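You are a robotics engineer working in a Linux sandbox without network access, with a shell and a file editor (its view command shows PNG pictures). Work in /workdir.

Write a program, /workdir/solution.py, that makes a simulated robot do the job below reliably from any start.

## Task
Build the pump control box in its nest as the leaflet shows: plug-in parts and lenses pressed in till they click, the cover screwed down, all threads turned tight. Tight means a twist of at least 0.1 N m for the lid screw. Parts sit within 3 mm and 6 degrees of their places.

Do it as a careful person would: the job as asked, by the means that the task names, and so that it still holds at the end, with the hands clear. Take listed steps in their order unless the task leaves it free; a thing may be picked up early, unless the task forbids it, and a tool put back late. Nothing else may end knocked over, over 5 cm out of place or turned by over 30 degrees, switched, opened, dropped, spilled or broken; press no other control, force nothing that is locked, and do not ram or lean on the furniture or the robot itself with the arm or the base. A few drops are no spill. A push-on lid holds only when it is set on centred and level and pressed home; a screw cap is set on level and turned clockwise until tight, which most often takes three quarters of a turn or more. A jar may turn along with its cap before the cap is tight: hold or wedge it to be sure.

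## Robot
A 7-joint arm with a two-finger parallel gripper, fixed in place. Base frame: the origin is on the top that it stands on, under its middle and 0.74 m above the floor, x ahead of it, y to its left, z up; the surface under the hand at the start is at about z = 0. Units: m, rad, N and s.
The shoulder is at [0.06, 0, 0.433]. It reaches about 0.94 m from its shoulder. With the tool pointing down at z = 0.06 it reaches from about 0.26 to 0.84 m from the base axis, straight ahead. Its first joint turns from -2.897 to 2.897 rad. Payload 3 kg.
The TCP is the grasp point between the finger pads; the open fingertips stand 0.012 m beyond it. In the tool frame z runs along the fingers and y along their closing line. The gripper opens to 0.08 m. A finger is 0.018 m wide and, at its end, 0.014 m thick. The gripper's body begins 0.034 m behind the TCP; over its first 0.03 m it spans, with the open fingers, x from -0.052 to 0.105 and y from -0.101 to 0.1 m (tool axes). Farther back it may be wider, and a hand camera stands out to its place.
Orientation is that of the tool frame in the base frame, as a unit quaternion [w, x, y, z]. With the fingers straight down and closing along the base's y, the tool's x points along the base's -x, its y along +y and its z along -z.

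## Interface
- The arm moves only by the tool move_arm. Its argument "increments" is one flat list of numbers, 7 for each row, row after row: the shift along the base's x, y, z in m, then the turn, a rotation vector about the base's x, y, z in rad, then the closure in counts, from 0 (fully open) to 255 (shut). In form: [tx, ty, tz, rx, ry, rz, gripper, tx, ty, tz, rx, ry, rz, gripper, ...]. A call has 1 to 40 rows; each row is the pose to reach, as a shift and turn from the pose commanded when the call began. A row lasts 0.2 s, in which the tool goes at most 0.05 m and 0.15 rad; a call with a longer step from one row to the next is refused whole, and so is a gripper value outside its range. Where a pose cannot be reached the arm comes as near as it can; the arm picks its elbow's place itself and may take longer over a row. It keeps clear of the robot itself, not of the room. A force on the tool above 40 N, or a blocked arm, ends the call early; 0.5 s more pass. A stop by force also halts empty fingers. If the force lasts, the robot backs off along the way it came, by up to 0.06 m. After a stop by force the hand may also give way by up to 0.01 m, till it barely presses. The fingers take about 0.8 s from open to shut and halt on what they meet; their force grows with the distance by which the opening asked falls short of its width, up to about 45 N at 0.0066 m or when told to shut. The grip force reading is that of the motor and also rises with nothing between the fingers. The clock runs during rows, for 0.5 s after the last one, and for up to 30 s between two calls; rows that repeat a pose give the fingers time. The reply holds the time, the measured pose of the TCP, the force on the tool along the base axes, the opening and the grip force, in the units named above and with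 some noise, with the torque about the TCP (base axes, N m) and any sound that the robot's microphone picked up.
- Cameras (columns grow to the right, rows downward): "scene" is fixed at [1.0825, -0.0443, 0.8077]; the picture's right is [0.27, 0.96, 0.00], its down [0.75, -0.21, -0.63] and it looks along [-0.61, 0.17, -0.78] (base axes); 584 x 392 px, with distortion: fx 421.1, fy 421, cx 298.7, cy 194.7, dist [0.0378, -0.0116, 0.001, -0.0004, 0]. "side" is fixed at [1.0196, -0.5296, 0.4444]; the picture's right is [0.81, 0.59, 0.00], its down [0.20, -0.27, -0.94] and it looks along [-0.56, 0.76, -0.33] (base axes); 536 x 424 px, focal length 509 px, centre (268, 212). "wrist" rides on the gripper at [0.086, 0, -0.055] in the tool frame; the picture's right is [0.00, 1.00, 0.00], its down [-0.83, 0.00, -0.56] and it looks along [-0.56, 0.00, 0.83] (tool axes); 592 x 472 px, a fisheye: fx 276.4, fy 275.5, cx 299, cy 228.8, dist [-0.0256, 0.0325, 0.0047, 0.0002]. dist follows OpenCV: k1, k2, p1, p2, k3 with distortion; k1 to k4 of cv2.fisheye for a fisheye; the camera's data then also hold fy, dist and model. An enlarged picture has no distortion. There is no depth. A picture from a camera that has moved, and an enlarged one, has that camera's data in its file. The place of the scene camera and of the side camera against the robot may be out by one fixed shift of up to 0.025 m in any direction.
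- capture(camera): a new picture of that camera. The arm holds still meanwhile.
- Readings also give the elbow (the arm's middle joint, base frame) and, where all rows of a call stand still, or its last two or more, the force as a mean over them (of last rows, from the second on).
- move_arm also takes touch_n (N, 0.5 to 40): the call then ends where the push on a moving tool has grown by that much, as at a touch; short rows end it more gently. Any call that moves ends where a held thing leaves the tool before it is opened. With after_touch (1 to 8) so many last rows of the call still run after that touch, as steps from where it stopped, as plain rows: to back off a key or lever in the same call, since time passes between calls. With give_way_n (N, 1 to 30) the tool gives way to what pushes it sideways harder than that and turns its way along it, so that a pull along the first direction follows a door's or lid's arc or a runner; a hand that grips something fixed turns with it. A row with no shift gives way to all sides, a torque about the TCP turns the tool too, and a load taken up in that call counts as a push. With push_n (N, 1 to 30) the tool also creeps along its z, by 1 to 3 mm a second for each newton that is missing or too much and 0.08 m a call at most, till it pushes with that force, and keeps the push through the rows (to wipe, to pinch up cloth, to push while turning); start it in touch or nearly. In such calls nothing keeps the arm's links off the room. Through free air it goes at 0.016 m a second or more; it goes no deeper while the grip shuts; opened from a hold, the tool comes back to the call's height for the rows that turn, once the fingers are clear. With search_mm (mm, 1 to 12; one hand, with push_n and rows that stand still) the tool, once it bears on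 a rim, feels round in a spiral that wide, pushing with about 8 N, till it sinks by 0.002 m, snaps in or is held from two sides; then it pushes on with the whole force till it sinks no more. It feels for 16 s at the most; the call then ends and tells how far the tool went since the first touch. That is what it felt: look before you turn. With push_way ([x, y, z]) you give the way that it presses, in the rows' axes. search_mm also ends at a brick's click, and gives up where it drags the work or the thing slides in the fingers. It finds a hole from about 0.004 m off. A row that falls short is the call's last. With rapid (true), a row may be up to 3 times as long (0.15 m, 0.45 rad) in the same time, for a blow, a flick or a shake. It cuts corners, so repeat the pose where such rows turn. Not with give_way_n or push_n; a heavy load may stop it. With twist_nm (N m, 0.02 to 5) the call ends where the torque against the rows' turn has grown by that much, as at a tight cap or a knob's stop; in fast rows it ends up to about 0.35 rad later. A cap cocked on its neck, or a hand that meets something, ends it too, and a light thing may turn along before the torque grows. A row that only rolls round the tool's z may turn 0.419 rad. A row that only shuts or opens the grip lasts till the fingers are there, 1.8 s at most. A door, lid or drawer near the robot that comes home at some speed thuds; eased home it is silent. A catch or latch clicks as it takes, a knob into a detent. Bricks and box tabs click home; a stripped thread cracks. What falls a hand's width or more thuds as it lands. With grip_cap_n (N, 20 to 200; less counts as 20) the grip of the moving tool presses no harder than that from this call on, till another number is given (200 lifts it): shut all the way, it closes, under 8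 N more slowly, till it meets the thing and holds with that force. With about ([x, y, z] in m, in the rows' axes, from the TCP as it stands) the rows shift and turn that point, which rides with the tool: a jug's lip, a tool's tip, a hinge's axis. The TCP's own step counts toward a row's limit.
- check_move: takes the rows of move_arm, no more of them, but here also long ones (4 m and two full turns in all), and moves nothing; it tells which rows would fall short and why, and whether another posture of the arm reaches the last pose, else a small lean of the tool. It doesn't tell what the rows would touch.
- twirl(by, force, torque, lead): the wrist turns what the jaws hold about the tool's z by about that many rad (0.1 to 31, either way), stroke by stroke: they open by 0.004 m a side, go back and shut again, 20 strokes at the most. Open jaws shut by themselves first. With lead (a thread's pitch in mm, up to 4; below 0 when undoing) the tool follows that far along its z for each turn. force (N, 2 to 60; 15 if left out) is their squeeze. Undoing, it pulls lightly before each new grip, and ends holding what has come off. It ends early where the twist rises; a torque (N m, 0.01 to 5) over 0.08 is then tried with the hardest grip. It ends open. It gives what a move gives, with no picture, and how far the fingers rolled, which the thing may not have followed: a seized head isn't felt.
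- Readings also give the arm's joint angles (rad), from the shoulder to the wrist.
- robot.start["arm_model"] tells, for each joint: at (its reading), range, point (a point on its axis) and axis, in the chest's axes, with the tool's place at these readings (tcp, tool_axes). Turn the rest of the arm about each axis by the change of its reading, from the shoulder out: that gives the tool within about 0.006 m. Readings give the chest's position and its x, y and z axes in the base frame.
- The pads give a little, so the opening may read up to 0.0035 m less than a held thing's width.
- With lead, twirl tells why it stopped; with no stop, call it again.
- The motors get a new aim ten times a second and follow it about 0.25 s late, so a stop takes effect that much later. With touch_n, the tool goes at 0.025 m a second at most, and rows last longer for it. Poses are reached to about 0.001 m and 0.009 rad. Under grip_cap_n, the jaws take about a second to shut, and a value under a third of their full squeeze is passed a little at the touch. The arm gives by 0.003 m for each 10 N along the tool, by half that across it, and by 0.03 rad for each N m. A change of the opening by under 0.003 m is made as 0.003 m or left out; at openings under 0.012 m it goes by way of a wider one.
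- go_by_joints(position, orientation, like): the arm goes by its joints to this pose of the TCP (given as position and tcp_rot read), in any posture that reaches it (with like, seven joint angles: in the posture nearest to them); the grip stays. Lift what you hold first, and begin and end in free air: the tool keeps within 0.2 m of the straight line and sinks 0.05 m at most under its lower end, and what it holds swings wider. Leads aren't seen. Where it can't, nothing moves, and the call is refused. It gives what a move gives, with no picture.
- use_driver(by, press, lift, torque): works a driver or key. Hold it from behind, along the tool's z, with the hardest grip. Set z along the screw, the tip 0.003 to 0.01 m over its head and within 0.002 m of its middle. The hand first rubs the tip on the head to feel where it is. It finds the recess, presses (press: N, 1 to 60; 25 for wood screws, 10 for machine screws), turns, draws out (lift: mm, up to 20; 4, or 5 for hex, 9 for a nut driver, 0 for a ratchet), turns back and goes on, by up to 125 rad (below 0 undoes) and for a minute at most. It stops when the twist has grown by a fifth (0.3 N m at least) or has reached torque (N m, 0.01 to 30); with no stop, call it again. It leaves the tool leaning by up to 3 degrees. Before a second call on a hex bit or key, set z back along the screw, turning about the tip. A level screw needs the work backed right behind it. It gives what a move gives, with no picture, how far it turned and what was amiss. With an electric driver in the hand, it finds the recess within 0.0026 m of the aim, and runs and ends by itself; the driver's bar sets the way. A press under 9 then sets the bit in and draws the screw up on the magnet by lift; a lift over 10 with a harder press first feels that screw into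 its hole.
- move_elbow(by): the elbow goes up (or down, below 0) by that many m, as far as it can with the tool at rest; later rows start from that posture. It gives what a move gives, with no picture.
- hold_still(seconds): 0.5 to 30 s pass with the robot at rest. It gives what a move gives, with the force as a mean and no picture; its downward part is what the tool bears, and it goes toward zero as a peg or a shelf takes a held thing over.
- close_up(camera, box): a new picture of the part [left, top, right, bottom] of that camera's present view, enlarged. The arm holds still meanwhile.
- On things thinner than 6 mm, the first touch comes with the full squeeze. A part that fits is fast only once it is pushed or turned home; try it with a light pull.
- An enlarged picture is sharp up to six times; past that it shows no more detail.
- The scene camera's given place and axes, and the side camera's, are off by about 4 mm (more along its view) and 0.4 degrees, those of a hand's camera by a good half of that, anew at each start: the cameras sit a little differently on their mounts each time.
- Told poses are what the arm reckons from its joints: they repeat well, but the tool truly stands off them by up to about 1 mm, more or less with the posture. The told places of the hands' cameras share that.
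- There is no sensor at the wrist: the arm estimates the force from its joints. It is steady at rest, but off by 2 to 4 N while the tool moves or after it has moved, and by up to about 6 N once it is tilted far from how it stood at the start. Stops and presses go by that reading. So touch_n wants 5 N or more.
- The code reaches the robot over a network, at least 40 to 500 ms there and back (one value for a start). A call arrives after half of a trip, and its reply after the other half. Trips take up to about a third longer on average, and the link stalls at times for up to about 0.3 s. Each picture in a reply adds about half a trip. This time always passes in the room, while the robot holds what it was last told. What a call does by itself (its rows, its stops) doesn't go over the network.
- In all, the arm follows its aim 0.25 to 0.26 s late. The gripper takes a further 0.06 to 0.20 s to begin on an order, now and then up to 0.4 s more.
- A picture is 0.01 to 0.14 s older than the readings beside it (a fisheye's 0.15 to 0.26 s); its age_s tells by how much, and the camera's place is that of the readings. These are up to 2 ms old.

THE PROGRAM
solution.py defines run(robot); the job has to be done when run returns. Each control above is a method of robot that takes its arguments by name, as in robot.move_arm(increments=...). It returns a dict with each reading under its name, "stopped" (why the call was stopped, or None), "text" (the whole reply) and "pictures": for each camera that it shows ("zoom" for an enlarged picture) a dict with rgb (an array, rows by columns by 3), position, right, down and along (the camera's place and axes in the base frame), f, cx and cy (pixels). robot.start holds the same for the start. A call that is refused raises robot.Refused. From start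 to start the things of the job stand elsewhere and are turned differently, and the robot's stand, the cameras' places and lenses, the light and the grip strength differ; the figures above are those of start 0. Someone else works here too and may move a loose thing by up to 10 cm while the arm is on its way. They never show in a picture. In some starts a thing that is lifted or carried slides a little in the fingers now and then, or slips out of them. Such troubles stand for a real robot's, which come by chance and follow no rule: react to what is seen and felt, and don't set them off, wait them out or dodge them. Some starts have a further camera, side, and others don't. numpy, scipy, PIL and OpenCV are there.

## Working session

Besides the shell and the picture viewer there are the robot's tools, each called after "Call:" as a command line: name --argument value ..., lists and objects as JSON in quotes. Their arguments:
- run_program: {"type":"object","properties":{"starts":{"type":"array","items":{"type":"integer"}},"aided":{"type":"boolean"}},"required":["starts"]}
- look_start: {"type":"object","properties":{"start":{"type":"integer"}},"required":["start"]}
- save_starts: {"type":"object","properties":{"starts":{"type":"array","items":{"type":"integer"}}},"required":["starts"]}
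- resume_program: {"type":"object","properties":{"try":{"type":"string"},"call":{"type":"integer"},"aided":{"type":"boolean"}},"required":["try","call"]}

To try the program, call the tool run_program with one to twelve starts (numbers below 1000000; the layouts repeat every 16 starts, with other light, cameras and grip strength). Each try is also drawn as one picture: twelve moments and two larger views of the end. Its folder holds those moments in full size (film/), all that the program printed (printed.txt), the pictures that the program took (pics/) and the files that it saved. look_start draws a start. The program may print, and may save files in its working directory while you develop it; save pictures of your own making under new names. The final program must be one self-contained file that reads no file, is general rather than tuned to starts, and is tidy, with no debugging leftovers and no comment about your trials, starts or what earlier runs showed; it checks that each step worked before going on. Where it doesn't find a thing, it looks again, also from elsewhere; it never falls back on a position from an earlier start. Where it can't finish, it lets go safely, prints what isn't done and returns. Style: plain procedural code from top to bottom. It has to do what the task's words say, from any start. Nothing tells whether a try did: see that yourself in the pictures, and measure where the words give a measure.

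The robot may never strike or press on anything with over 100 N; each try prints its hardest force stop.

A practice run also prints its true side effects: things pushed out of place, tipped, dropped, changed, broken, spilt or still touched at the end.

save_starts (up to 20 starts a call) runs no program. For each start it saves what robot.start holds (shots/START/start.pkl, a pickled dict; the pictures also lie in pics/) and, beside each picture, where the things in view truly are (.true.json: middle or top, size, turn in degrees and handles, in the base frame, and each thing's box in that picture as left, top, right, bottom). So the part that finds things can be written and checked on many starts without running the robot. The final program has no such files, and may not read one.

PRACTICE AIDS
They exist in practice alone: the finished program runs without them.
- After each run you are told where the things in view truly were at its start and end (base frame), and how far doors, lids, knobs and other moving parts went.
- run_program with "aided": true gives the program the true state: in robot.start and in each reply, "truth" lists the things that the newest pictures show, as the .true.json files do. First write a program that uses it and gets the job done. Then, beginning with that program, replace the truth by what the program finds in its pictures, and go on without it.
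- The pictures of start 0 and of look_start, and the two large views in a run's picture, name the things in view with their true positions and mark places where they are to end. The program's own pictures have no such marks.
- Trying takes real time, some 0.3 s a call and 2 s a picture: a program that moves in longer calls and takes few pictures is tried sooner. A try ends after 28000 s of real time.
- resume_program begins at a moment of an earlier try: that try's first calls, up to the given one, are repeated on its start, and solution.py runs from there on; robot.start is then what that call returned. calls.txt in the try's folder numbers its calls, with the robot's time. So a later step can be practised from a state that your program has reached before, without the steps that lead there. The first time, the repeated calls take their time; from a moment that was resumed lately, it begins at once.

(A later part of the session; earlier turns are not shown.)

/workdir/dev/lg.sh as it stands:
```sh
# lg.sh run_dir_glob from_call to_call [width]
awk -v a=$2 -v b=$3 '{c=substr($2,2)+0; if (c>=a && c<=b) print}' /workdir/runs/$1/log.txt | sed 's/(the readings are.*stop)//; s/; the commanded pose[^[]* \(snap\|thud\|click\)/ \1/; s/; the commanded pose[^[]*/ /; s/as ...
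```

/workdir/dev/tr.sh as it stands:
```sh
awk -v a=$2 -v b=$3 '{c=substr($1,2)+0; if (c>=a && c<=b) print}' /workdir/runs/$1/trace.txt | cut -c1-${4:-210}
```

```bash
cd /workdir && cat src/a_core.py src/c_arm.py
```

```text
"""Builds the pump control box in its nest, in the order of the leaflet.

Lengths are in mm, angles in rad, and a pose is a 4 x 4 matrix in the robot's base frame.
A thing's own frame lies in the middle of its underside, x along its long side.
"""
import contextlib
import itertools
import re
from types import SimpleNamespace

import cv2
import numpy as np
from numpy.linalg import inv, norm
from scipy.ndimage import uniform_filter
from scipy.spatial.transform import Rotation

cell = SimpleNamespace()    # all that is known about the robot and the bench


# ---------------------------------------------------------------- poses

X, Y, Z = np.eye(3)
DOWN = np.diag([-1.0, 1.0, -1.0])


def rot(vector):
    return cv2.Rodrigues(np.asarray(vector, float))[0]


def rotvec(R):
    return Rotation.from_matrix(R).as_rotvec()


def frame(place, R=np.eye(3)):
    T = np.eye(4)
    T[:3, :3], T[:3, 3] = R, place
    return T


def at(x, y, z=0.0, yaw=0.0):
    return frame((x, y, z), rot(yaw * Z))


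def shifted(T, shift):
    return frame(T[:3, 3] + shift, T[:3, :3])


def apply(T, points):
    return np.asarray(points, float) @ T[:3, :3].T + T[:3, 3]


def turned(place, R):
    """The displacement that turns things about a place."""
    return frame(place - R @ place, R)


def unit(v):
    return v / (norm(v, axis=-1, keepdims=True) + 1e-12)


def wrap(angle):
    return (angle + np.pi) % (2 * np.pi) - np.pi


def heading(v):
    return np.arctan2(v[1], v[0])


def toward(angle):
    return np.array([np.cos(angle), np.sin(angle), 0.0])


def angle_between(a, b):
    return np.arctan2(norm(np.cross(a, b)), a @ b)


def swing(a, b):
    """The shortest turn from direction a to direction b, as a rotation vector."""
    return unit(np.cross(a, b)) * angle_between(a, b)


def hand(place, yaw, pitch=0.0):
    """A tool pose whose camera looks toward yaw; a positive pitch raises the camera."""
    return frame(place, rot(yaw * Z) @ rot(pitch * Y) @ DOWN)


def bearing(place):
    return heading(place - cell.shoulder)


def wrist_roll(T):
    """The tool's turn against the arm's plane, in the range of the last joint, and its lean."""
    lean = swing(-Z, T[:3, 2])
    yaw = heading(-(rot(-lean) @ T[:3, 0]))
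    return wrap(yaw - bearing(T[:3, 3]) - 0.78) + 0.78, lean


def glide(A, B, step, turn_step=0.13):
    """Evenly spaced tool poses from A (left out) to B."""
    (roll_a, lean_a), (roll_b, lean_b) = wrist_roll(A), wrist_roll(B)
    a, b = A[:3, 3], B[:3, 3]
    turn = roll_b - roll_a + wrap(bearing(b) - bearing(a))
    n = int(np.ceil(max(norm(b - a) / step, np.hypot(turn, norm(lean_b - lean_a)) / turn_step, 1)))
    return [frame(a + t * (b - a), rot(lean_a + t * (lean_b - lean_a))
                  @ rot((bearing(a) + roll_a + t * turn) * Z) @ DOWN)
            for t in np.arange(1, n + 1) / n]


# ---------------------------------------------------------------- the arm

STIFFNESS = 3.2     # of the arm, downward, in N for each mm


class Setback(Exception):
    """A step has not worked out."""


class Jam(Setback):
    """The arm does not get on from its posture."""


class Bump(Setback):
    """The hand has met something hard."""


class Impasse(Exception):
    """The job cannot go on."""


def note(reply):
    """Keeps the readings of a reply."""
    if "position" in reply:
        w, x, y, z = reply["tcp_rot"]
        cell.tool = frame(1000 * np.array(reply["position"]), Rotation.from_quat([x, y, z, w]).as_matrix())
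        cell.gap = 1000 * reply["finger_gap"]
        cell.force = np.array(reply["contact_force"])
        cell.elbow, cell.joints, cell.time = 1000 * np.array(reply["elbow"]), reply["joint angles"], reply["t"]
    cell.heard += str(reply.get("heard", ""))
    return reply


def rows_for(poses):
    closure = float(np.clip(255 * (1 - cell.opening / 80), 0, 255))
    return [float(v) for T in poses for v in
            (*(T[:3, 3] - cell.aim[:3, 3]) / 1000, *rotvec(T[:3, :3] @ cell.aim[:3, :3].T), closure)]


def send(poses, **options):
    """Runs the tool through the poses, 0.2 s each; gives the reason of a stop, or None."""
    for first in range(0, len(poses), 22):
        part = poses[first:first + 22]
        moved = norm(part[-1][:3, 3] - cell.aim[:3, 3])
        reply = note(cell.robot.move_arm(increments=rows_for(part), **options))
        cell.aim = part[-1]
        miss = cell.tool[:3, 3] - cell.aim[:3, 3]
        twist = rotvec(cell.tool[:3, :3] @ cell.aim[:3, :3].T)
        if reply["stopped"] or "push_n" in options or "out of reach" in reply["text"]:
            cell.aim = cell.tool if norm(twist) > 0.015 else shifted(cell.aim, miss)
            if "passed its limit" in str(reply["stopped"]):
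                raise Bump("the hand has met something hard")
            return reply["stopped"]
        if moved > 1.5:
            share = 1.0 if norm(miss) > 2 or norm(twist) > 0.03 else 0.4
            turn = rot(share * twist) if moved > 20 else np.eye(3)
            cell.aim = frame(cell.aim[:3, 3] + share * miss, turn @ cell.aim[:3, :3])
    return None


def move(*goals, step=30.0, **options):
    """Moves in straight lines through the goals, step mm in each row, and rests a moment at each."""
    poses, last = [], cell.aim
    for goal in goals:
        poses += glide(last, goal, step) + [goal]
        last = goal
    stop = send(poses, **options)
    if stop:
        raise Jam(stop) if "blocked" in stop else Setback(stop)


def roll(angle):
    """Turns the upright tool clockwise about itself."""
    for _ in range(2):
        stop = send([frame(cell.aim[:3, 3], rot(-turn * Z) @ cell.aim[:3, :3]) for turn in np.linspace(0, angle / 2, 7)[1:]])
        if stop:
            raise Setback(stop)


def apart(A, B):
    """How far two tool poses differ, a radian counting as 50 mm."""
    return norm(A[:3, 3] - B[:3, 3]) + 50 * norm(rotvec(A[:3, :3] @ B[:3, :3].T))


def backed(tool, distance):
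    return tool @ at(0, 0, -distance)


def settle(goal):
    """Brings the tool exactly over a goal. Small moves up and down shake off the joints' friction."""
    move(goal, step=8)
    for attempt in range(6):
        if norm((cell.tool - goal)[:2, 3]) < 0.35:
            break
        move(shifted(goal, 2 * (1 - attempt % 2) * Z))


def press(force, rounds=7, **options):
    """Creeps down with that force till the tool sinks no more."""
    with contextlib.suppress(Bump):
        for _ in range(rounds):
            height = cell.tool[2, 3]
            stop = send([cell.aim] * 9, push_n=force, push_way=[0, 0, -1], **options)
            if stop or height - cell.tool[2, 3] < 1.5:
                break


def clicked():
    return "snap" in cell.heard


def bear(force, floor=0.0):
    """Raises or eases the push on what is under the tool to that force, but goes no lower than floor.

    It goes in small steps, so that nothing is struck when a part gives way, and it slants
    toward the robot, since the loaded arm yields outward. After a click a light push is enough.
    """
    way = -Z - 0.13 * toward(bearing(cell.tool[:3, 3]))
    with contextlib.suppress(Bump):
        for _ in range(12):
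            step = min(((min(force, 15) if clicked() else force) - cell.force[2]) / STIFFNESS, 4)
            if abs(step) < 0.6 or (step > 0 and cell.tool[2, 3] < floor):
                break
            goal = shifted(cell.aim, step * way)
            if send(glide(cell.aim, goal, 1.0 if step > 0 else 3.0) + [goal]):
                break
    cell.aim = shifted(cell.aim, cell.tool[:3, 3] - cell.aim[:3, 3])


def set_fingers(opening, **options):
    cell.opening = opening
    with contextlib.suppress(Bump):
        send([cell.aim], **options)


def raise_elbow():
    """Brings the elbow back over the arm when it has drifted to one side."""
    side = toward(bearing(cell.tool[:3, 3] - 207 * cell.tool[:3, 2]) + np.pi / 2)
    if abs((cell.elbow - cell.shoulder) @ side) > 60 and abs(cell.joints[4]) < np.pi / 2:
        note(cell.robot.move_elbow(by=0.2))


def rise_to(height):
    send(glide(cell.aim, shifted(cell.aim, max(height - cell.aim[2, 3], 0) * Z), 20))


def untangle():
    """Near the robot the arm may wind itself into a posture that reaches little. It is set right high over the bench."""
    way, turn = bearing(cell.tool[:3, 3]), np.clip(wrist_roll(cell.tool)[0], -1.5, 3)
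    outward = max(340 - norm((cell.tool[:3, 3] - cell.shoulder)[:2]), 0) * toward(way)
    goal = hand(cell.shoulder * [1, 1, 0] + 490 * toward(way) + 340 * Z, way + turn)
    for corner in (*(shifted(cell.aim, outward + max(height - cell.aim[2, 3], 0) * Z) for height in (150, 300)), goal):
        send(glide(cell.aim, corner, 25))
    with contextlib.suppress(cell.robot.Refused):
        note(cell.robot.go_by_joints(position=list(goal[:3, 3] / 1000),
                                     orientation=list(np.roll(Rotation.from_matrix(goal[:3, :3]).as_quat(), 1)),
                                     like=[way, -0.05, 0, 2.4, 0, 0.75, -turn]))
    cell.aim = cell.tool
```

```bash
cd /workdir && cat src/h_job.py
```

```text
# ---------------------------------------------------------------- looking round

# Places to look at, in the nest's frame, and the way to look at each, in degrees.
WIDE_LOOKS = [(0, 200, 90), (-230, 60, 150), (-470, 90, 180), (310, 30, 0), (130, -130, 0), (-230, -130, 180)]
NEAR_LOOKS = [(330, -100, 0), (270, 70, 0), (140, -130, 0), (-200, -140, 180), (-20, -180, 90), (-230, 60, 150),
              (0, 0, 90), (0, 160, 90), (-420, -100, 180), (-470, 120, 180), (470, -130, 0), (450, 150, 0)]
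PATIENCE = 7200     # the time in s after which a lost thing is no longer looked for


def missing():
    return [thing for thing in cell.things if not thing.sure]


def ring_of_views(height, turns):
    """Pictures of the base from several sides."""
    middle, views = middle_of(cell.base), []
    for turn in turns:
        yaw = bearing(middle) + turn
        tool = hand(middle * [1, 1, 0] + (95 - 0.3 * height) * toward(yaw) + height * Z, yaw)
        if strain(tool) < 0 and hand_room(tool, cell.opening) > 15:
            travel(tool)
            views.append(enlarge(middle, 135))
    return views


def calibrate(views):
    """Fits the base, either way round, and the camera's place on the hand to the pictures."""
    others = [(STAND, np.eye(4))]
    result = max((fit(views, cell.base.form, cell.base.pose @ at(0, 0, 0, turn), (5, 5, 0.3, 0, 0, 3), (9, 6, 4, 3, 2, 1, 1, 0.6, 0.6),
                      others, eye_slack=(2, 2, 2, 0.1, 0.1, 0.1)) for turn in (0, np.pi)), key=lambda result: result.support)
    cell.base.sure = result.support > 0.6
    if cell.base.sure:
        cell.base.pose, cell.eye = result.pose, result.eye


def find_nest():
    """Sweeps over the bench till something like the base shows, and makes sure from above. Gives those pictures."""
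    form, others = cell.base.form, [(STAND, np.eye(4))]
    move(shifted(cell.aim, (380 - cell.aim[2, 3]) * Z))
    for distance, angle in itertools.product((420, 560), np.radians([25, -10, 55, -50, 85])):
        travel(hand(cell.shoulder * [1, 1, 0] + distance * toward(angle) + 380 * Z, angle))
        view = capture()
        found = [match(view, form, place, 50, form.rests, others) for place in patches(view, cell.base)]
        for result in sorted(found, key=lambda result: -result.support)[:2]:
            cell.base.pose = result.pose
            views = ring_of_views(305, (0.8, -1.5, 3.0))
            if views:
                cell.base.pose = match(views[0], form, result.pose[:3, 3], 30, form.rests, others).pose
                calibrate(views)
            if cell.base.sure:
                return views
            cell.base.pose = None
    raise Impasse("the base is not to be seen")


def look_round(looks, is_sought, radius=None):
    """Goes from look to look, and again from other sides, till nothing that is sought is missing."""
    for turn, (x, y, facing) in itertools.product((0, 100, -100), looks):
        if not any(map(is_sought, missing())):
            return
        place = apply(cell.base.pose, (x + 0.3 * turn, y, 0))
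        if look_at(place, 310, heading(cell.base.pose[:3, 0]) + np.radians(facing + turn)):
            scan(enlarge(place, radius) if radius else capture())
    lost = [thing.kind for thing in missing() if is_sought(thing)]
    if lost:
        raise Impasse("nowhere to be seen: " + ", ".join(lost))


def survey():
    views = find_nest()
    look_round(WIDE_LOOKS, lambda thing: not is_small(thing))
    look_round(NEAR_LOOKS, is_small, radius=150)
    calibrate(views + ring_of_views(130, (3.0, 1.5, 0, -1.5)))
    if not cell.base.sure:
        raise Impasse("the base is not where it was seen")


def examine(thing, place):
    """Looks at a place from several sides. Unless the thing stands there upright, it counts as fallen."""
    facing, views = heading(-cell.tool[:3, 0]), []
    for height, radius, turn in ((170, 110, 0), (170, 110, 1.6), (230, 150, 3.2), (170, 110, -1.6)):
        if (thing.fallen or not thing.sure) and look_at(place, height + 70 * (not is_small(thing)), facing + turn):
            views.append(enlarge(place, radius + 90 * (not is_small(thing))))
            scan(views[-1])
    thing.fallen |= not thing.sure
    if thing.fallen and views:
        make_out(views, thing, place)


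def find(thing):
    """Looks for a thing round where it was last, and then farther and farther over the bench."""
    last = middle_of(thing) * [1, 1, 0]
    places = apply(cell.base.pose, list(itertools.product(range(-540, 541, 180), (-180, 0, 180), (0,))))
    for place in [last, *sorted(places, key=lambda place: norm(place - last))]:
        if cell.time < PATIENCE:
            examine(thing, place)
        if thing.sure:
            return
    raise Impasse(f"the {thing.kind} is nowhere to be seen")


# ---------------------------------------------------------------- taking and putting

def view_for(thing, place):
    return enlarge(place, 85) if is_small(thing) else capture()


def nudges(thing):
    """The shifts that the shut fingertips can give a thing, each with the places, yaws and pitches to set them.

    A small thing is drawn along by its top, a big one is pushed from behind its handle.
    """
    if is_small(thing):
        points, angles = apply(thing.pose, thing.form.skin), np.arange(12) * np.pi / 6
        top = points[points[:, 2] > points[:, 2].max() - 1].mean(0)
        touches = [(top + aside * toward(yaw), yaw, pitch) for yaw in angles
                   for pitch, aside in ((0, 0), (0, 7), (0, -7), (0.3, 0), (-0.3, 0), (0.7, 0))]
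        return [(20 * toward(way), touches) for way in angles]
    handle = thing.form.solids[thing.form.handle]
    faces = [(heading(thing.pose[:3, :3] @ axis), apply(thing.pose, handle[:3] + handle[3:6] * (Z - axis))) for axis in (X, Y, -X, -Y)]
    return [(60 * toward(way), [(edge - 12 * Z - (13 + 12 * abs(pitch)) * toward(way), yaw, pitch)
                                for yaw in (way, way + np.pi) for pitch in (0, 0.3, -0.3, 0.5, -0.5)]) for way, edge in faces]


def nudge_free(thing):
    """Moves a thing that is hemmed in over the bench, to where there is more room."""
    options = []
    for shift, touches in nudges(thing):
        gain = sum(load_room(thing, shifted(thing.pose, shift + lift * Z)) for lift in (3, 12, 40))
        gain -= 2 * max(norm((middle_of(thing) + shift - cell.shoulder)[:2]) - 680, 0)
        for place, yaw, pitch in touches:
            tool = backed(hand(place + 9 * abs(np.sin(pitch)) * Z, yaw, pitch), 12)
            poses = [shifted(tool, 40 * Z), tool, shifted(tool, shift)]
            effort = max(map(strain, poses))
            room = min(hand_room(T, 0, thing) for T in poses) if effort < 0 else 0
            if room > 1.5 and (is_small(thing) or hand_room(tool, 0) > 1.5):
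                cost = 10 * abs(pitch) + 60 * max(effort + 0.2, 0) - min(room, 8) - gain
                options.append((cost + 3 * distrust(thing, tool), len(options), poses, shift))
    if not options:
        raise Setback("there is no room to take it")
    _, _, (above, tool, end), shift = min(options)
    thing.spoilt.append(tool)
    travel(above, 0)
    if is_small(thing):
        move(shifted(tool, 6 * Z), step=3, touch_n=8)
        press(6)
        send(glide(cell.aim, shifted(cell.aim, shift), 1.5), push_n=7, push_way=[0, 0, -1])
    else:
        move(tool, step=3, touch_n=8)
        with contextlib.suppress(Bump):
            for _ in range(4):
                if not send(glide(cell.aim, end, 1.5), touch_n=15) or norm(cell.force) > 8:
                    break
        move(shifted(cell.aim, -4 * unit(shift)))
    rise_to(above[2, 3])
    thing.pose = shifted(thing.pose, (cell.tool - tool)[:3, 3] * [1, 1, 0])
    lose(thing)


def take(thing, host, seats):
    """Picks a thing up after a last look at it. Gives where it is to go."""
    looked_from = None
    for _ in range(8):
        if not thing.sure:
            find(thing)
        grip, way = choose_grip(thing, host, seats)
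        if grip is None:
            nudge_free(thing)
            continue
        above = backed(grip.tool, HOVER)
        thing.spoilt.append(grip.tool)
        if looked_from is not None and apart(looked_from, above) < 25:
            break
        if above[2, 0] < -0.2 and thing.doubt > 300 and look_at(middle_of(thing), 110, heading(-above[:3, 0])):
            scan(view_for(thing, middle_of(thing)))
        travel(above, grip.opening)
        thing.spoilt.pop()
        view, looked_from = view_for(thing, middle_of(thing)), above
        scan(view)
        thing.sure = thing.sure and (thing.loose or recheck(view, thing) is not False)
    else:
        raise Setback("no grip holds good")
    cell.opening = grip.opening
    move(above, step=10)
    move(grip.tool, step=3, touch_n=8)
    if apart(cell.tool, grip.tool) > 3.5:
        raise Setback("the hand does not reach it")
    miss = apply(inv(grip.tool), cell.tool[:3, 3])
    set_fingers(0, grip_cap_n=thing.form.squeeze)
    if cell.gap < 1:
        thing.voids.append(middle_of(thing))
    if not -4 < cell.gap - grip.width < 2:
        raise Setback("the fingers have not found it")
    thing.spoilt.pop()
    thing.stood.append(laid_flat(thing, thing.pose))
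    thing.seats.append(thing.pose)
    cell.held, cell.grip, cell.width, thing.loose = thing, shifted(grip.hold, -miss * [1, 0, 1]), grip.width, True
    move(above, step=12)
    return way


def is_holding():
    return cell.held is not None and cell.opening == 0 and cell.gap > cell.width - 4


def check_hold():
    if not is_holding():
        raise Setback("it has left the fingers")


def let_go():
    """Opens the fingers as far as there is room, and draws the hand back."""
    thing, cell.held = cell.held, None
    thing.pose, thing.doubt = cell.tool @ cell.grip, np.inf
    least = release_width(max(cell.width, cell.gap))
    set_fingers(next((least + more for more in (8, 4, 2)
                      if all(hand_room(backed(cell.tool, back), least + more, thing)
                             > min(hand_room(cell.tool, least, thing) - 0.1, 2.5) for back in (0, 12, 30))), least))
    move(backed(cell.aim, 12), backed(cell.aim, HOVER), step=12)


def check_grip(view, thing):
    """Measures whether the thing has slid down in the fingers. The grooves of the pads centre what is round."""
    def measure(slide, slack):
        return fit([view], thing.form, shifted(view.tool @ cell.grip, -slide * Z), slack, (3, 2, 1, 1, 0.6, 0.6),
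                   axes=rot(heading(view.tool[:3, 0]) * Z))

    kept = measure(0, (1, 0.3, 0, 0, 0, 0) if thing.form.repeat else (0.1, 0.1, 1, 0, 0, 0))
    slid = max((measure(slide, (1, 0.3, 2, 0, 0 if is_small(thing) else 1, 0)) for slide in (0, 3, 7)),
               key=lambda result: result.support)
    sunk = (view.tool @ cell.grip - slid.pose)[2, 3] > 1.5
    if slid.support > max(kept.support + 0.15, 0.55) and (sunk or not is_small(thing)):
        cell.grip = inv(view.tool) @ slid.pose
    elif kept.support > 0.5:
        cell.grip = (cell.grip + inv(view.tool) @ kept.pose) / 2


def line_up(thing, way):
    """Measures the thing in the fingers and its host below in one picture, and brings it just over its place."""
    view = view_for(thing, apply(cell.tool, 45 * Z))
    check_hold()
    check_grip(view, thing)
    result = fit([view], way.host.form, way.host.pose, (0.7, 0.7, 0, 0, 0, 0.4), (2, 1, 0.6, 0.6), screens(view, way.host))
    if result.support > 0.35 and result.shown > 0.15:
        way.host.pose = result.pose
    settle(end_pose(way, cell.grip, thing.form.entry + 3))


def standing_proud(way):
    """How far the thing in the fingers is from the bottom of its place."""
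    return cell.tool[2, 3] - end_pose(way, cell.grip)[2, 3]


def feel_in(thing, way):
    """Lowers a thing into its seat, feeling round for the opening if it lands on the rim. Gives whether it went in."""
    rim = way.short + 3 if thing.kind == "screw" else thing.form.entry - 0.8
    if way.short:
        send(glide(cell.aim, end_pose(way, cell.grip, way.short), 2), touch_n=6)
    else:
        press(6)
    if standing_proud(way) > rim and is_holding():
        press(9, rounds=1, search_mm=3)
    check_hold()
    if norm((cell.tool - end_pose(way, cell.grip))[:2, 3]) > 5:
        return False
    if not way.short:
        bear(thing.form.push, end_pose(way, cell.grip)[2, 3] - 3)
        bear(2)
    return clicked() or standing_proud(way) < (4.5 if thing.form.clicks else rim)


def draw_out():
    """Lifts the thing in the fingers straight up. What sticks fast is left where it is."""
    stop = send(glide(cell.aim, shifted(cell.aim, 20 * Z), 2), touch_n=12)
    check_hold()
    if stop:
        bear(0)
        let_go()
        raise Setback("it sticks fast")


def set_aside(thing, way):
    """Sets the thing in the fingers down on the bench, for a better grip."""
    tool = end_pose(way, cell.grip)
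    thing.stood.append(way.place)
    travel(shifted(tool, HOVER * Z))
    move(shifted(tool, 9 * Z), step=12)
    if send(glide(cell.aim, shifted(tool, -1.0 * Z), 1.5), touch_n=5):
        send([shifted(cell.aim, 0.7 * Z)])
    let_go()
    thing.pose = laid_flat(thing, thing.pose)
    lose(thing)


# ---------------------------------------------------------------- building in

def see_in_seat(thing, seat):
    """Looks, if need be from several sides, how a thing stands in its seat."""
    middle, facing = apply(seat, thing.form.middle), heading(-cell.tool[:3, 0])
    slack = (0.3, 0.3, 3, 0.2, 0.2, 0.2) if is_small(thing) else (1, 1, 2, 1, 1, 1)
    for turn in (0, 1.6, 3.2, -1.6):
        if turn == 0 or look_at(middle, middle[2] + 60 + thing.form.radius, facing + turn):
            view = view_for(thing, middle)
            result = max((fit([view], thing.form, shifted(seat, lift * Z), slack, (2, 1.5, 1, 0.6, 0.6), screens(view, thing))
                          for lift in (0, 4, 8)), key=lambda result: result.support)
            if result.support > 0.57 and norm(apply(result.pose, thing.form.middle)[:2] - middle[:2]) < 3:
                thing.pose, thing.sure, thing.loose = result.pose, True, False
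                return
    raise Setback("it is not in its seat")


def seen_proud(thing, seat):
    return (apply(thing.pose, thing.form.skin)[:, 2] - apply(seat, thing.form.skin)[:, 2]).max()


def press_with_fingertips(thing, seat, force):
    """Presses on top of a thing in its seat. Gives how far it then stands over that."""
    top = apply(seat, thing.form.solids[thing.form.handle][:3] * [1, 1, 0] + (thing.form.size[2] + 12) * Z)
    tools = [hand(top, heading(seat[:3, 0]) + turn * np.pi / 2) for turn in range(4)]
    tool = min((T for T in tools if strain(T) < 0), key=lambda T: apart(T, cell.tool) / 100 - min(hand_room(T, 0, thing), 8))
    travel(shifted(tool, 40 * Z), 0)
    near = shifted(tool, (max(seen_proud(thing, seat), 0) + 8) * Z)
    move(near, step=5, touch_n=10)
    settle(near)
    press(6)
    if force > 6 and cell.tool[2, 3] > top[2] - 1.8:
        bear(force, top[2] - 2)
    proud = cell.tool[2, 3] - top[2]
    bear(3)
    move(shifted(tool, 40 * Z), step=15)
    return proud


def press_home(thing, seat):
    """Presses a thing down till it is level with its seat and, if it is of that kind, has clicked.

    Gives the seat at the height that was felt.
    """
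    proud = press_with_fingertips(thing, seat, thing.form.push)
    if proud > 1.8 or (proud > -1.8 and thing.form.clicks and not clicked()):
        proud = press_with_fingertips(thing, seat, thing.form.push)
    if proud < -6:
        thing.voids.append(middle_of(thing))
    if abs(proud) > 1.8:
        raise Setback("it is not home")
    return shifted(seat, proud * Z)


def wind(head, strokes):
    """Turns a screw clockwise with the hardest grip, stroke by stroke. The pads slip once it is tight."""
    tool = hand(head, bearing(head) + 3.0)
    travel(shifted(tool, 25 * Z), 19)
    settle(shifted(tool, 9 * Z))
    move(tool, step=2, touch_n=8)
    for _ in range(strokes):
        set_fingers(0, grip_cap_n=200)
        roll(4.6)
        set_fingers(19)
        move(shifted(cell.aim, 2 * Z))
        roll(-4.6)
        move(tool)


def twist_is_felt():
    """Tries the screw between the fingers with a little more than the twist that counts as tight."""
    stop = str(note(cell.robot.twirl(by=3, force=40, torque=0.14, lead=0.1))["stopped"])
    cell.aim, cell.opening = cell.tool, cell.gap
    slipped = re.search(r"at about ([\d.]+) N m", stop)
    return "torque asked" in stop or bool(slipped and float(slipped[1]) > 0.11)


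def screw_down(thing, seat):
    """Turns the screw that stands in its hole till it is down and tight, the fingertips just clear of the cover."""
    head = seat[:3, 3] + (thing.form.size[2] - 3.3 + 12) * Z

    def draw_off():
        set_fingers(19)
        rise_to(head[2] + 30)

    for strokes in (7, 3, 3, 3, 3):
        try:
            wind(head, strokes)
            tight = twist_is_felt()
            draw_off()
            if abs(press_with_fingertips(thing, seat, 6)) < 1.0 and tight:
                wind(head, 2)
                draw_off()
                return
        except Setback as trouble:
            print(f"screw: {trouble}")
            draw_off()
    raise Setback("it does not come tight")


def set_in(thing, way):
    """Puts the thing in the fingers into its seat. Gives how far over that it was felt."""
    for _ in range(2):
        travel(end_pose(way, cell.grip, HOVER))
        line_up(thing, way)
        if feel_in(thing, way):
            felt = standing_proud(way)
            let_go()
            return felt
        draw_out()
    raise Setback("it does not go in")


def make_fast(thing, seat, felt):
    """Makes sure that a thing in its seat is home."""
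    if not (clicked() and abs(felt) < 2.5):
        if np.isfinite(felt):
            see_in_seat(thing, seat)
        if thing.kind == "screw":
            seat = shifted(seat, -THREAD * Z)
            screw_down(thing, seat)
        elif thing.kind != "grommet" or felt > 1.5 or seen_proud(thing, seat) > 2.5:
            seat = press_home(thing, seat)
    thing.pose, thing.sure, thing.loose, thing.done = seat, True, False, True


def way_fallen_into(thing, host, seats, height):
    """The seat, if any, in which a thing stands upright and no higher than that."""
    for seat, turn in itertools.product(seats, (0, thing.form.repeat)):
        off = inv(host.pose @ seat @ at(0, 0, 0, turn)) @ thing.pose
        if norm(off[:2, 3]) < 2.5 and off[2, 3] < height and off[2, 2] > 0.98 and (off[0, 0] > 0.99 or not thing.form.repeat):
            return SimpleNamespace(host=host, seat=seat, place=seat @ at(0, 0, 0, turn))
    return None


def recover():
    """After a setback: gets clear of the work and frees the hand."""
    thing = cell.held
    if thing and not is_holding():
        thing.pose, cell.held = cell.tool @ cell.grip, None
        lose(thing)
    if not cell.held:
        if cell.opening == 0:
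            set_fingers(cell.gap + 5)
        send(glide(cell.aim, backed(cell.aim, 40 * (cell.tool[2, 3] < 150)), 10))
        return
    if load_room(thing, cell.tool @ cell.grip) < 1:
        draw_out()
    grip, now = SimpleNamespace(tool=cell.tool, hold=cell.grip, width=cell.width), posture(cell.tool @ cell.grip)
    ways = (best_way(thing, grip, stagings(thing, cell.grip, free_spots(thing), wanted), 1) for wanted in (now, 1, 0, 2))
    way = next(filter(None, ways), None)
    if not way:
        raise Setback("there is no place to set it down")
    set_aside(thing, way)


def build_in(kind, host, seats):
    """Builds one thing of a kind into one of the free seats, which is then struck off.

    After any setback the thing is looked at afresh. Found in its seat, it is pressed there; if that was in vain, it is taken out.
    """
    thing = min((thing for thing in things(kind) if not thing.done),
                key=lambda thing: norm((thing.pose - host.pose @ seats[0])[:3, 3]))
    thing.seats = [host.pose @ seat for seat in seats if not thing.form.clicks]
    hindered, pressed, bumps = False, False, 0
    for _ in range(20):
        try:
            if hindered:
                recover()
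            hindered, way, felt, cell.heard = False, None, np.inf, ""
            if not thing.sure:
                find(thing)
                way = way_fallen_into(thing, host, seats, 1.5 if pressed else thing.form.entry)
            pressed = bool(way)
            if not way:
                way = take(thing, host, seats)
                if not way.host:
                    set_aside(thing, way)
                    continue
                felt = set_in(thing, way)
            make_fast(thing, host.pose @ way.place, felt)
            seats[:] = [seat for seat in seats if seat is not way.seat]
            return
        except (Setback, cell.robot.Refused) as trouble:
            print(f"{kind}: {trouble}")
            hindered, bumps = True, bumps + isinstance(trouble, Bump)
            if thing is not cell.held:
                lose(thing)
            if bumps > 3:
                break
    raise Impasse(f"the {kind} cannot be built in")


def leaflet_steps():
    """In the leaflet's order: the kind of thing, what it goes into, and its seats there."""
    base, board, cover = (things(kind)[0] for kind in ("base", "board", "cover"))
    return [("grommet", base, [at(x, -74.5, 14) for x in (-46, 0, 46)]),
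            ("board", base, [at(0, 8, 20)]),
            *((kind, board, [at(x, y, 2) for _, x, y in sockets])
              for kind, sockets in itertools.groupby(SOCKETS, lambda socket: socket[0])),
            ("cover", base, [at(0, 0, 32)]),
            ("screw", cover, [at(x, 0, 26) for x in (-86, 86)]),
            ("green lens", cover, [at(-26, -48, 36)]),
            ("red lens", cover, [at(26, -48, 36)])]


def begin(robot):
    picture = robot.start["pictures"]["wrist"]
    cell.robot, cell.heard, cell.held, cell.opening, cell.eye = robot, "", None, 80, np.eye(4)
    note(robot.start)
    cell.aim, cell.mount = cell.tool, inv(cell.tool) @ told_pose(picture)
    cell.shoulder = 1000 * np.array(robot.start["chest position"]) + 60 * X
    cell.lens = view_of(picture)
    pixels = picture["rgb"].reshape(-1, 3).astype(float)
    plain = pixels[(pixels.min(1) > 0.65 * pixels.max(1)) & (pixels.max(1) > 50) & (pixels.max(1) < 245)]
    cell.grey = np.median(plain / plain[:, 1:2], 0)
    cell.things = [new_thing(number, kind) for number, kind in enumerate(KINDS)]
    cell.base = things("base")[0]


def run(robot):
    begin(robot)
    steps = leaflet_steps()
    try:
        survey()
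        for kind, host, seats in steps:
            while seats:
                build_in(kind, host, seats)
        print("The box is built.")
    except (Impasse, Setback, robot.Refused) as trouble:
        print(f"Stopped: {trouble}. Not built in: {', '.join(kind for kind, _, seats in steps for _ in seats)}.")
        with contextlib.suppress(Setback, robot.Refused):
            recover()
    with contextlib.suppress(Setback):
        rise_to(200)
```

```bash
cd /workdir && sh dev/tr.sh 046_start105 304 318; sh dev/lg.sh 046_start105 295 330; echo; sh dev/tr.sh 046_start97 302 325; sh dev/lg.sh 046_start97 295 345
```

```text
c304 581.5 enlarge/steady [394.  269.3 105.6] roll -0.67 lean [ -0.1 -20. ] gap 9.3 F [ 0.8 -1.   0.5] q [0.78, 0.6, 0.2, 2.51, 1.18, -0.43, -0.25] 
c305 581.5 view_for/enlarge [394.  269.3 105.6] roll -0.67 lean [ -0.1 -20. ] gap 9.3 F [ 0.8 -1.   0.5] q [] 
c306 583.9 settle/move [393.9 270.2  61.9] roll -0.68 lean [  0.3 -20.3] gap 9.3 F [ 1.4 -1.4 -0.1] q [0.77, 0.74, 0.18, 2.49, 0.93, -0.5, -0.02] 
c307 586.4 feel_in/press [393.9 270.2  55.8] roll -0.67 lean [  0.2 -20.4] gap 9.3 F [-0.5 -2.3  5.7] q [0.76, 0.76, 0.19, 2.48, 0.91, -0.52, -0.01] 
c308 588.9 feel_in/press [394.  270.2  55.4] roll -0.67 lean [  0.2 -20.4] gap 9.3 F [ 0.1 -2.3  5.5] q [0.76, 0.76, 0.19, 2.48, 0.91, -0.52, -0.01] 
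c309 590.8 bear/bear [394.3 270.1  51.9] roll -0.68 lean [  0.3 -20.4] gap 9.3 F [ 0.9 -1.1  7.6] q [0.78, 0.77, 0.16, 2.48, 0.87, -0.51, 0.04] 
c310 592.6 bear/bear [394.2 269.9  50.9] roll -0.68 lean [  0.7 -20.6] gap 9.3 F [ 1.1 -4.4 14.1] q [0.77, 0.78, 0.17, 2.49, 0.85, -0.52, 0.05] 
c311 593.9 bear/bear [394.2 269.9  50.9] roll -0.68 lean [  0.6 -20.5] gap 9.3 F [ 2.6 -3.2  6.3] q [0.77, 0.78, 0.17, 2.49, 0.85, -0.52, 0.04] 
c312 594.9 bear/bear [394.2 269.9  50.9] roll -0.67 lean [  0.8 -20.4] gap 9.3 F [ 2.7 -0.7  1.8] q [0.77, 0.77, 0.17, 2.49, 0.85, -0.52, 0.04] 
c313 596.4 let_go/set_fingers [393.3 268.9  51.2] roll -0.69 lean [  0.3 -20.2] gap 12.8 F [-0.6 -4.6  5.3] q [0.78, 0.77, 0.16, 2.48, 0.87, -0.51, 0.04] 
c314 598.5 let_go/move [374.1 269.8 101.2] roll -0.71 lean [  0.2 -20.1] gap 13.3 F [ 1.4 -1.6 -0.5] q [0.9, 0.59, 0.12, 2.58, 1.03, -0.42, -0.03] 
c315 602.4 travel/move [741.4 264.5  86.7] roll -0.41 lean [-0.1 -0.1] gap 24.1 F [ 0.1 -0.8  0.4] q [0.79, 1.19, -0.59, 1.27, 0.72, 0.89, 0.08] 
c316 604.0 travel/raise_elbow [741.1 264.9  86.3] roll -0.42 lean [-0.2 -0.1] gap 24.1 F [0.9 0.1 0.9] q [0.45, 1.07, -0.1, 1.3, 0.13, 0.77, 0.35] out of reach, approached as far as the arm can: row 1
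c317 605.1 enlarge/steady [741.2 264.8  86.3] roll -0.41 lean [-0.1 -0.1] gap 24.1 F [ 1.1 -0.3  0.7] q [0.45, 1.07, -0.1, 1.3, 0.13, 0.77, 0.35] 
c318 605.1 view_for/enlarge [741.2 264.8  86.3] roll -0.41 lean [-0.1 -0.1] gap 24.1 F [ 1.1 -0.3  0.7] q [] 
c298 grip fuse at [846.8 185.5 0. 18.2] yaw 18 pitch -20 side 0 w 10 d 7 open 17 P0>0 (2.0s)
c302 take gap 9.3 (4.9s)
c305 check_grip v304 kept 0.70 slid 0.80 [-0.3 0.2 0.1] [-0. 0. 0.]
c305 fit line_up board v304 0.87/0.68 [-0.1 0.6 0. 0. 0. -0. ]
c308 press 6 [394. 270.2 55.4] F [ 0.1 -2.3 5.5] 
c310 >> None snap [394.2 269.9 50.9] gap 9.3 [ 1.1 -4.4 14.1]
c310 bear 32 2 [394.2 269.9 50.9] F [ 1.1 -4.4 14.1]
c312 feel_in True proud 0.6 
c313 >> None pop [393.3 268.9 51.2] gap 12.8 [-0.6 -4.6 5.3]
c314 ==== sensor plug real 608
c314 grip sensor plug at [741.4 265.1 0. 177.6] yaw -2 pitch 0 side 0 w 12 d 5 open 24 P0>0 
c318 grip sensor plug at [741.5 265.3 0. 178.7] yaw -1 pitch 0 side 0 w 12 d 5 open 24 P0>0 
c322 take gap 11.0 
c325 check_grip v324 kept 0.73 slid 0.73 [-0.5 0. -0. ] [-0. 0. 0.]
c325 fit line_up board v324 0.86/0.46 [ 0.3 -0. 0. 0. 0. 0. ]
c328 press 6 [498. 234.3 60.2] F [-0.5 -0.3 5.6] 
c330 >> None snap [497.8 234.3 54. ] gap 11.0 [ 0.2 -1.2 10.2]

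c302 651.6 enlarge/steady [ 482.8 -103.1  105.3] roll -0.55 lean [14.1 14.2] gap 9.1 F [0.5 0.  0.4] q [-0.47, 0.51, 0.17, 2.35, 0.13, 0.61, 0.36] 
c303 651.6 view_for/enlarge [ 482.8 -103.1  105.3] roll -0.55 lean [14.1 14.2] gap 9.1 F [0.5 0.  0.4] q [] 
c304 654.5 settle/move [ 482.5 -103.3   62. ] roll -0.55 lean [14.1 14.2] gap 9.1 F [0.4 0.4 1.1] q [-0.45, 0.63, 0.16, 2.3, 0.13, 0.53, 0.36] 
c305 657.2 feel_in/press [ 483.2 -103.5   56.4] roll -0.55 lean [14.2 14.3] gap 9.1 F [-1.1  0.8  6.2] q [-0.45, 0.65, 0.16, 2.29, 0.13, 0.53, 0.35] 
c306 659.8 feel_in/press [ 483.3 -103.5   56.4] roll -0.55 lean [14.2 14.3] gap 9.1 F [-0.9  0.7  6.1] q [-0.45, 0.65, 0.16, 2.29, 0.13, 0.53, 0.35] 
c307 661.9 bear/bear [ 482.9 -103.3   54.2] roll -0.55 lean [14.3 14.3] gap 9.1 F [0.1 1.7 8.1] q [-0.45, 0.65, 0.16, 2.29, 0.13, 0.52, 0.35] 
c308 663.9 bear/bear [ 482.7 -103.3   50.6] roll -0.55 lean [14.5 14.2] gap 9.1 F [-1.5 -0.9 10.5] q [-0.46, 0.66, 0.16, 2.29, 0.13, 0.52, 0.35] 
c309 665.4 bear/bear [ 482.7 -103.3   50.6] roll -0.55 lean [14.5 14.1] gap 9.1 F [-3.  -0.3 14.9] q [-0.46, 0.66, 0.16, 2.29, 0.13, 0.52, 0.35] 
c310 666.9 bear/bear [ 482.4 -103.2   50.6] roll -0.55 lean [14.5 14.1] gap 9.1 F [ 0.8 -0.9  3.5] q [-0.46, 0.66, 0.16, 2.29, 0.13, 0.51, 0.35] 
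c311 668.2 let_go/set_fingers [ 482.3 -103.2   50.2] roll -0.55 lean [14.2 14.2] gap 12.9 F [ 0.3 -0.6  3.8] q [-0.45, 0.66, 0.15, 2.29, 0.13, 0.51, 0.35] 
c312 670.5 let_go/move [ 494.7 -116.6  101.5] roll -0.53 lean [13.9 14.2] gap 13.3 F [ 2.5 -1.7  0. ] q [-0.46, 0.54, 0.15, 2.29, 0.13, 0.63, 0.36] 
c313 673.9 travel/move [ 597.2 -476.3   81. ] roll -0.12 lean [0.2 0.2] gap 24.3 F [-1.  -0.8  0.5] q [-0.7, 1.04, -0.04, 1.37, 0.05, 0.73, 0.09] 
c314 675.3 enlarge/steady [ 597.2 -476.3   81.1] roll -0.12 lean [0.2 0.2] gap 24.3 F [-1.  -0.6  0.6] q [-0.7, 1.04, -0.04, 1.37, 0.05, 0.73, 0.09] 
c315 675.3 view_for/enlarge [ 597.2 -476.3   81.1] roll -0.12 lean [0.2 0.2] gap 24.3 F [-1.  -0.6  0.6] q [] 
c316 677.2 take/move [ 597.5 -476.2   82. ] roll -0.12 lean [ 0.1 -0.3] gap 24.3 F [ 2.1  0.5 -0.1] q [-0.7, 1.04, -0.04, 1.38, 0.05, 0.72, 0.09] 
c317 682.1 take/move [ 597.9 -476.3   27.1] roll -0.12 lean [ 0.1 -0.3] gap 24.3 F [ 1.1 -0.6  0.7] q [-0.7, 1.17, -0.04, 1.28, 0.06, 0.68, 0.09] 
c318 683.6 take/set_fingers [ 597.9 -476.3   27.2] roll -0.12 lean [ 0.1 -0.3] gap 11.4 F [ 1.2 -0.6  0.6] q [-0.7, 1.17, -0.04, 1.28, 0.06, 0.68, 0.09] 
c319 685.6 take/move [ 597.3 -476.7   82. ] roll -0.11 lean [0.2 0.2] gap 11.4 F [ 0.  -1.5  0.2] q [-0.71, 1.04, -0.02, 1.37, 0.03, 0.73, 0.1] 
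c320 689.3 travel/move [ 514.4 -186.4  103.6] roll -0.40 lean [-0.1 -0.1] gap 11.4 F [ 3.2 -0.7 -0.7] q [-0.36, 0.53, -0.02, 2.37, 0.04, 0.24, 0.38] 
c321 690.7 enlarge/steady [ 514.4 -186.4  103.6] roll -0.40 lean [-0.3 -0. ] gap 11.4 F [ 3.1 -0.7 -0.9] q [-0.36, 0.53, -0.02, 2.37, 0.04, 0.24, 0.38] 
c322 690.7 view_for/enlarge [ 514.4 -186.4  103.6] roll -0.40 lean [-0.3 -0. ] gap 11.4 F [ 3.1 -0.7 -0.9] q [] 
c323 693.5 settle/move [ 515.5 -185.9   61. ] roll -0.40 lean [-0.1 -0.1] gap 11.4 F [-0.3 -0.7 -0.5] q [-0.36, 0.66, -0.02, 2.32, 0.04, 0.17, 0.37] 
c324 694.8 settle/move [ 516.4 -185.1   63.7] roll -0.40 lean [-0.3 -0. ] gap 11.4 F [-1.2 -0.3  0.1] q [-0.36, 0.65, -0.02, 2.32, 0.04, 0.17, 0.37] 
c325 696.0 settle/move [ 516.2 -185.5   61.4] roll -0.40 lean [-0.1 -0.1] gap 11.4 F [ 2.  -1.4 -0.6] q [-0.36, 0.66, -0.02, 2.32, 0.04, 0.17, 0.37] 
c296 grip fuse at [ 441.1 -407.2 0. 133. ] yaw -47 pitch 20 side 0 w 10 d 7 open 17 P0>0 (11.9s)
c300 take gap 9.1 (23.9s)
c303 check_grip v302 kept 0.69 slid 0.78 [ 0.1 -0.2 0. ] [-0. -0. 0.]
c303 fit line_up board v302 0.80/0.45 [-0.2 -0.5 0. 0. 0. -0.1]
c306 press 6 [ 483.3 -103.5 56.4] F [-0.9 0.7 6.1] 
c308 >> None snap [ 482.7 -103.3 50.6] gap 9.1 [-1.5 -0.9 10.5]
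c309 bear 32 3 [ 482.7 -103.3 50.6] F [-3. -0.3 14.9]
c310 feel_in True proud 0.4 
c311 >> None pop [ 482.3 -103.2 50.2] gap 12.9 [ 0.3 -0.6 3.8]
c312 >> None snap [ 494.7 -116.6 101.5] gap 13.3 [ 2.5 -1.7 0. ]
c312 ==== sensor plug real 688
c312 grip sensor plug at [ 597. -476.5 0. 131.4] yaw -49 pitch 0 side 0 w 12 d 10 open 24 P0>0 
c315 grip sensor plug at [ 597.8 -476.5 0. 131.8] yaw -48 pitch 0 side 0 w 12 d 10 open 24 P0>0 
c319 take gap 11.4 
c322 check_grip v321 kept 0.68 slid 0.57 [ 1.3 -0.3 -0. ] [-0. -0. -0.]
c322 fit line_up board v321 0.85/0.43 [-0.5 1.4 0. 0. 0. 0.1]
c327 press 6 [ 517.2 -186. 57.8] F [0.2 0.5 7.1] 
c328 >> row 9: it sank and bears again, or is held from two sides [ 516. -187.7 56.3] gap 11.4 [-0.7 0.1 2. ]
c328 press 9 [ 516. -187.7 56.3] F [-0.7 0.1 2. ] 
c330 >> None snap [ 516.1 -188. 51.7] gap 11.4 [2.5 0.7 9.4]
c332 bear 32 4 [ 516.1 -188. 51.7] F [ 0.6 1.6 14.8]
c334 feel_in True proud 2.3 
c336 ==== motor plug real 754
c336 grip motor plug at [ 448.3 -346.6 0. 140.3] yaw -40 pitch 0 side 0 w 12 d 10 open 24 P0>0 
c339 grip motor plug at [ 448.3 -346.7 0. 140.4] yaw -40 pitch 0 side 0 w 12 d 10 open 24 P0>0 
c343 take gap 11.4 
```

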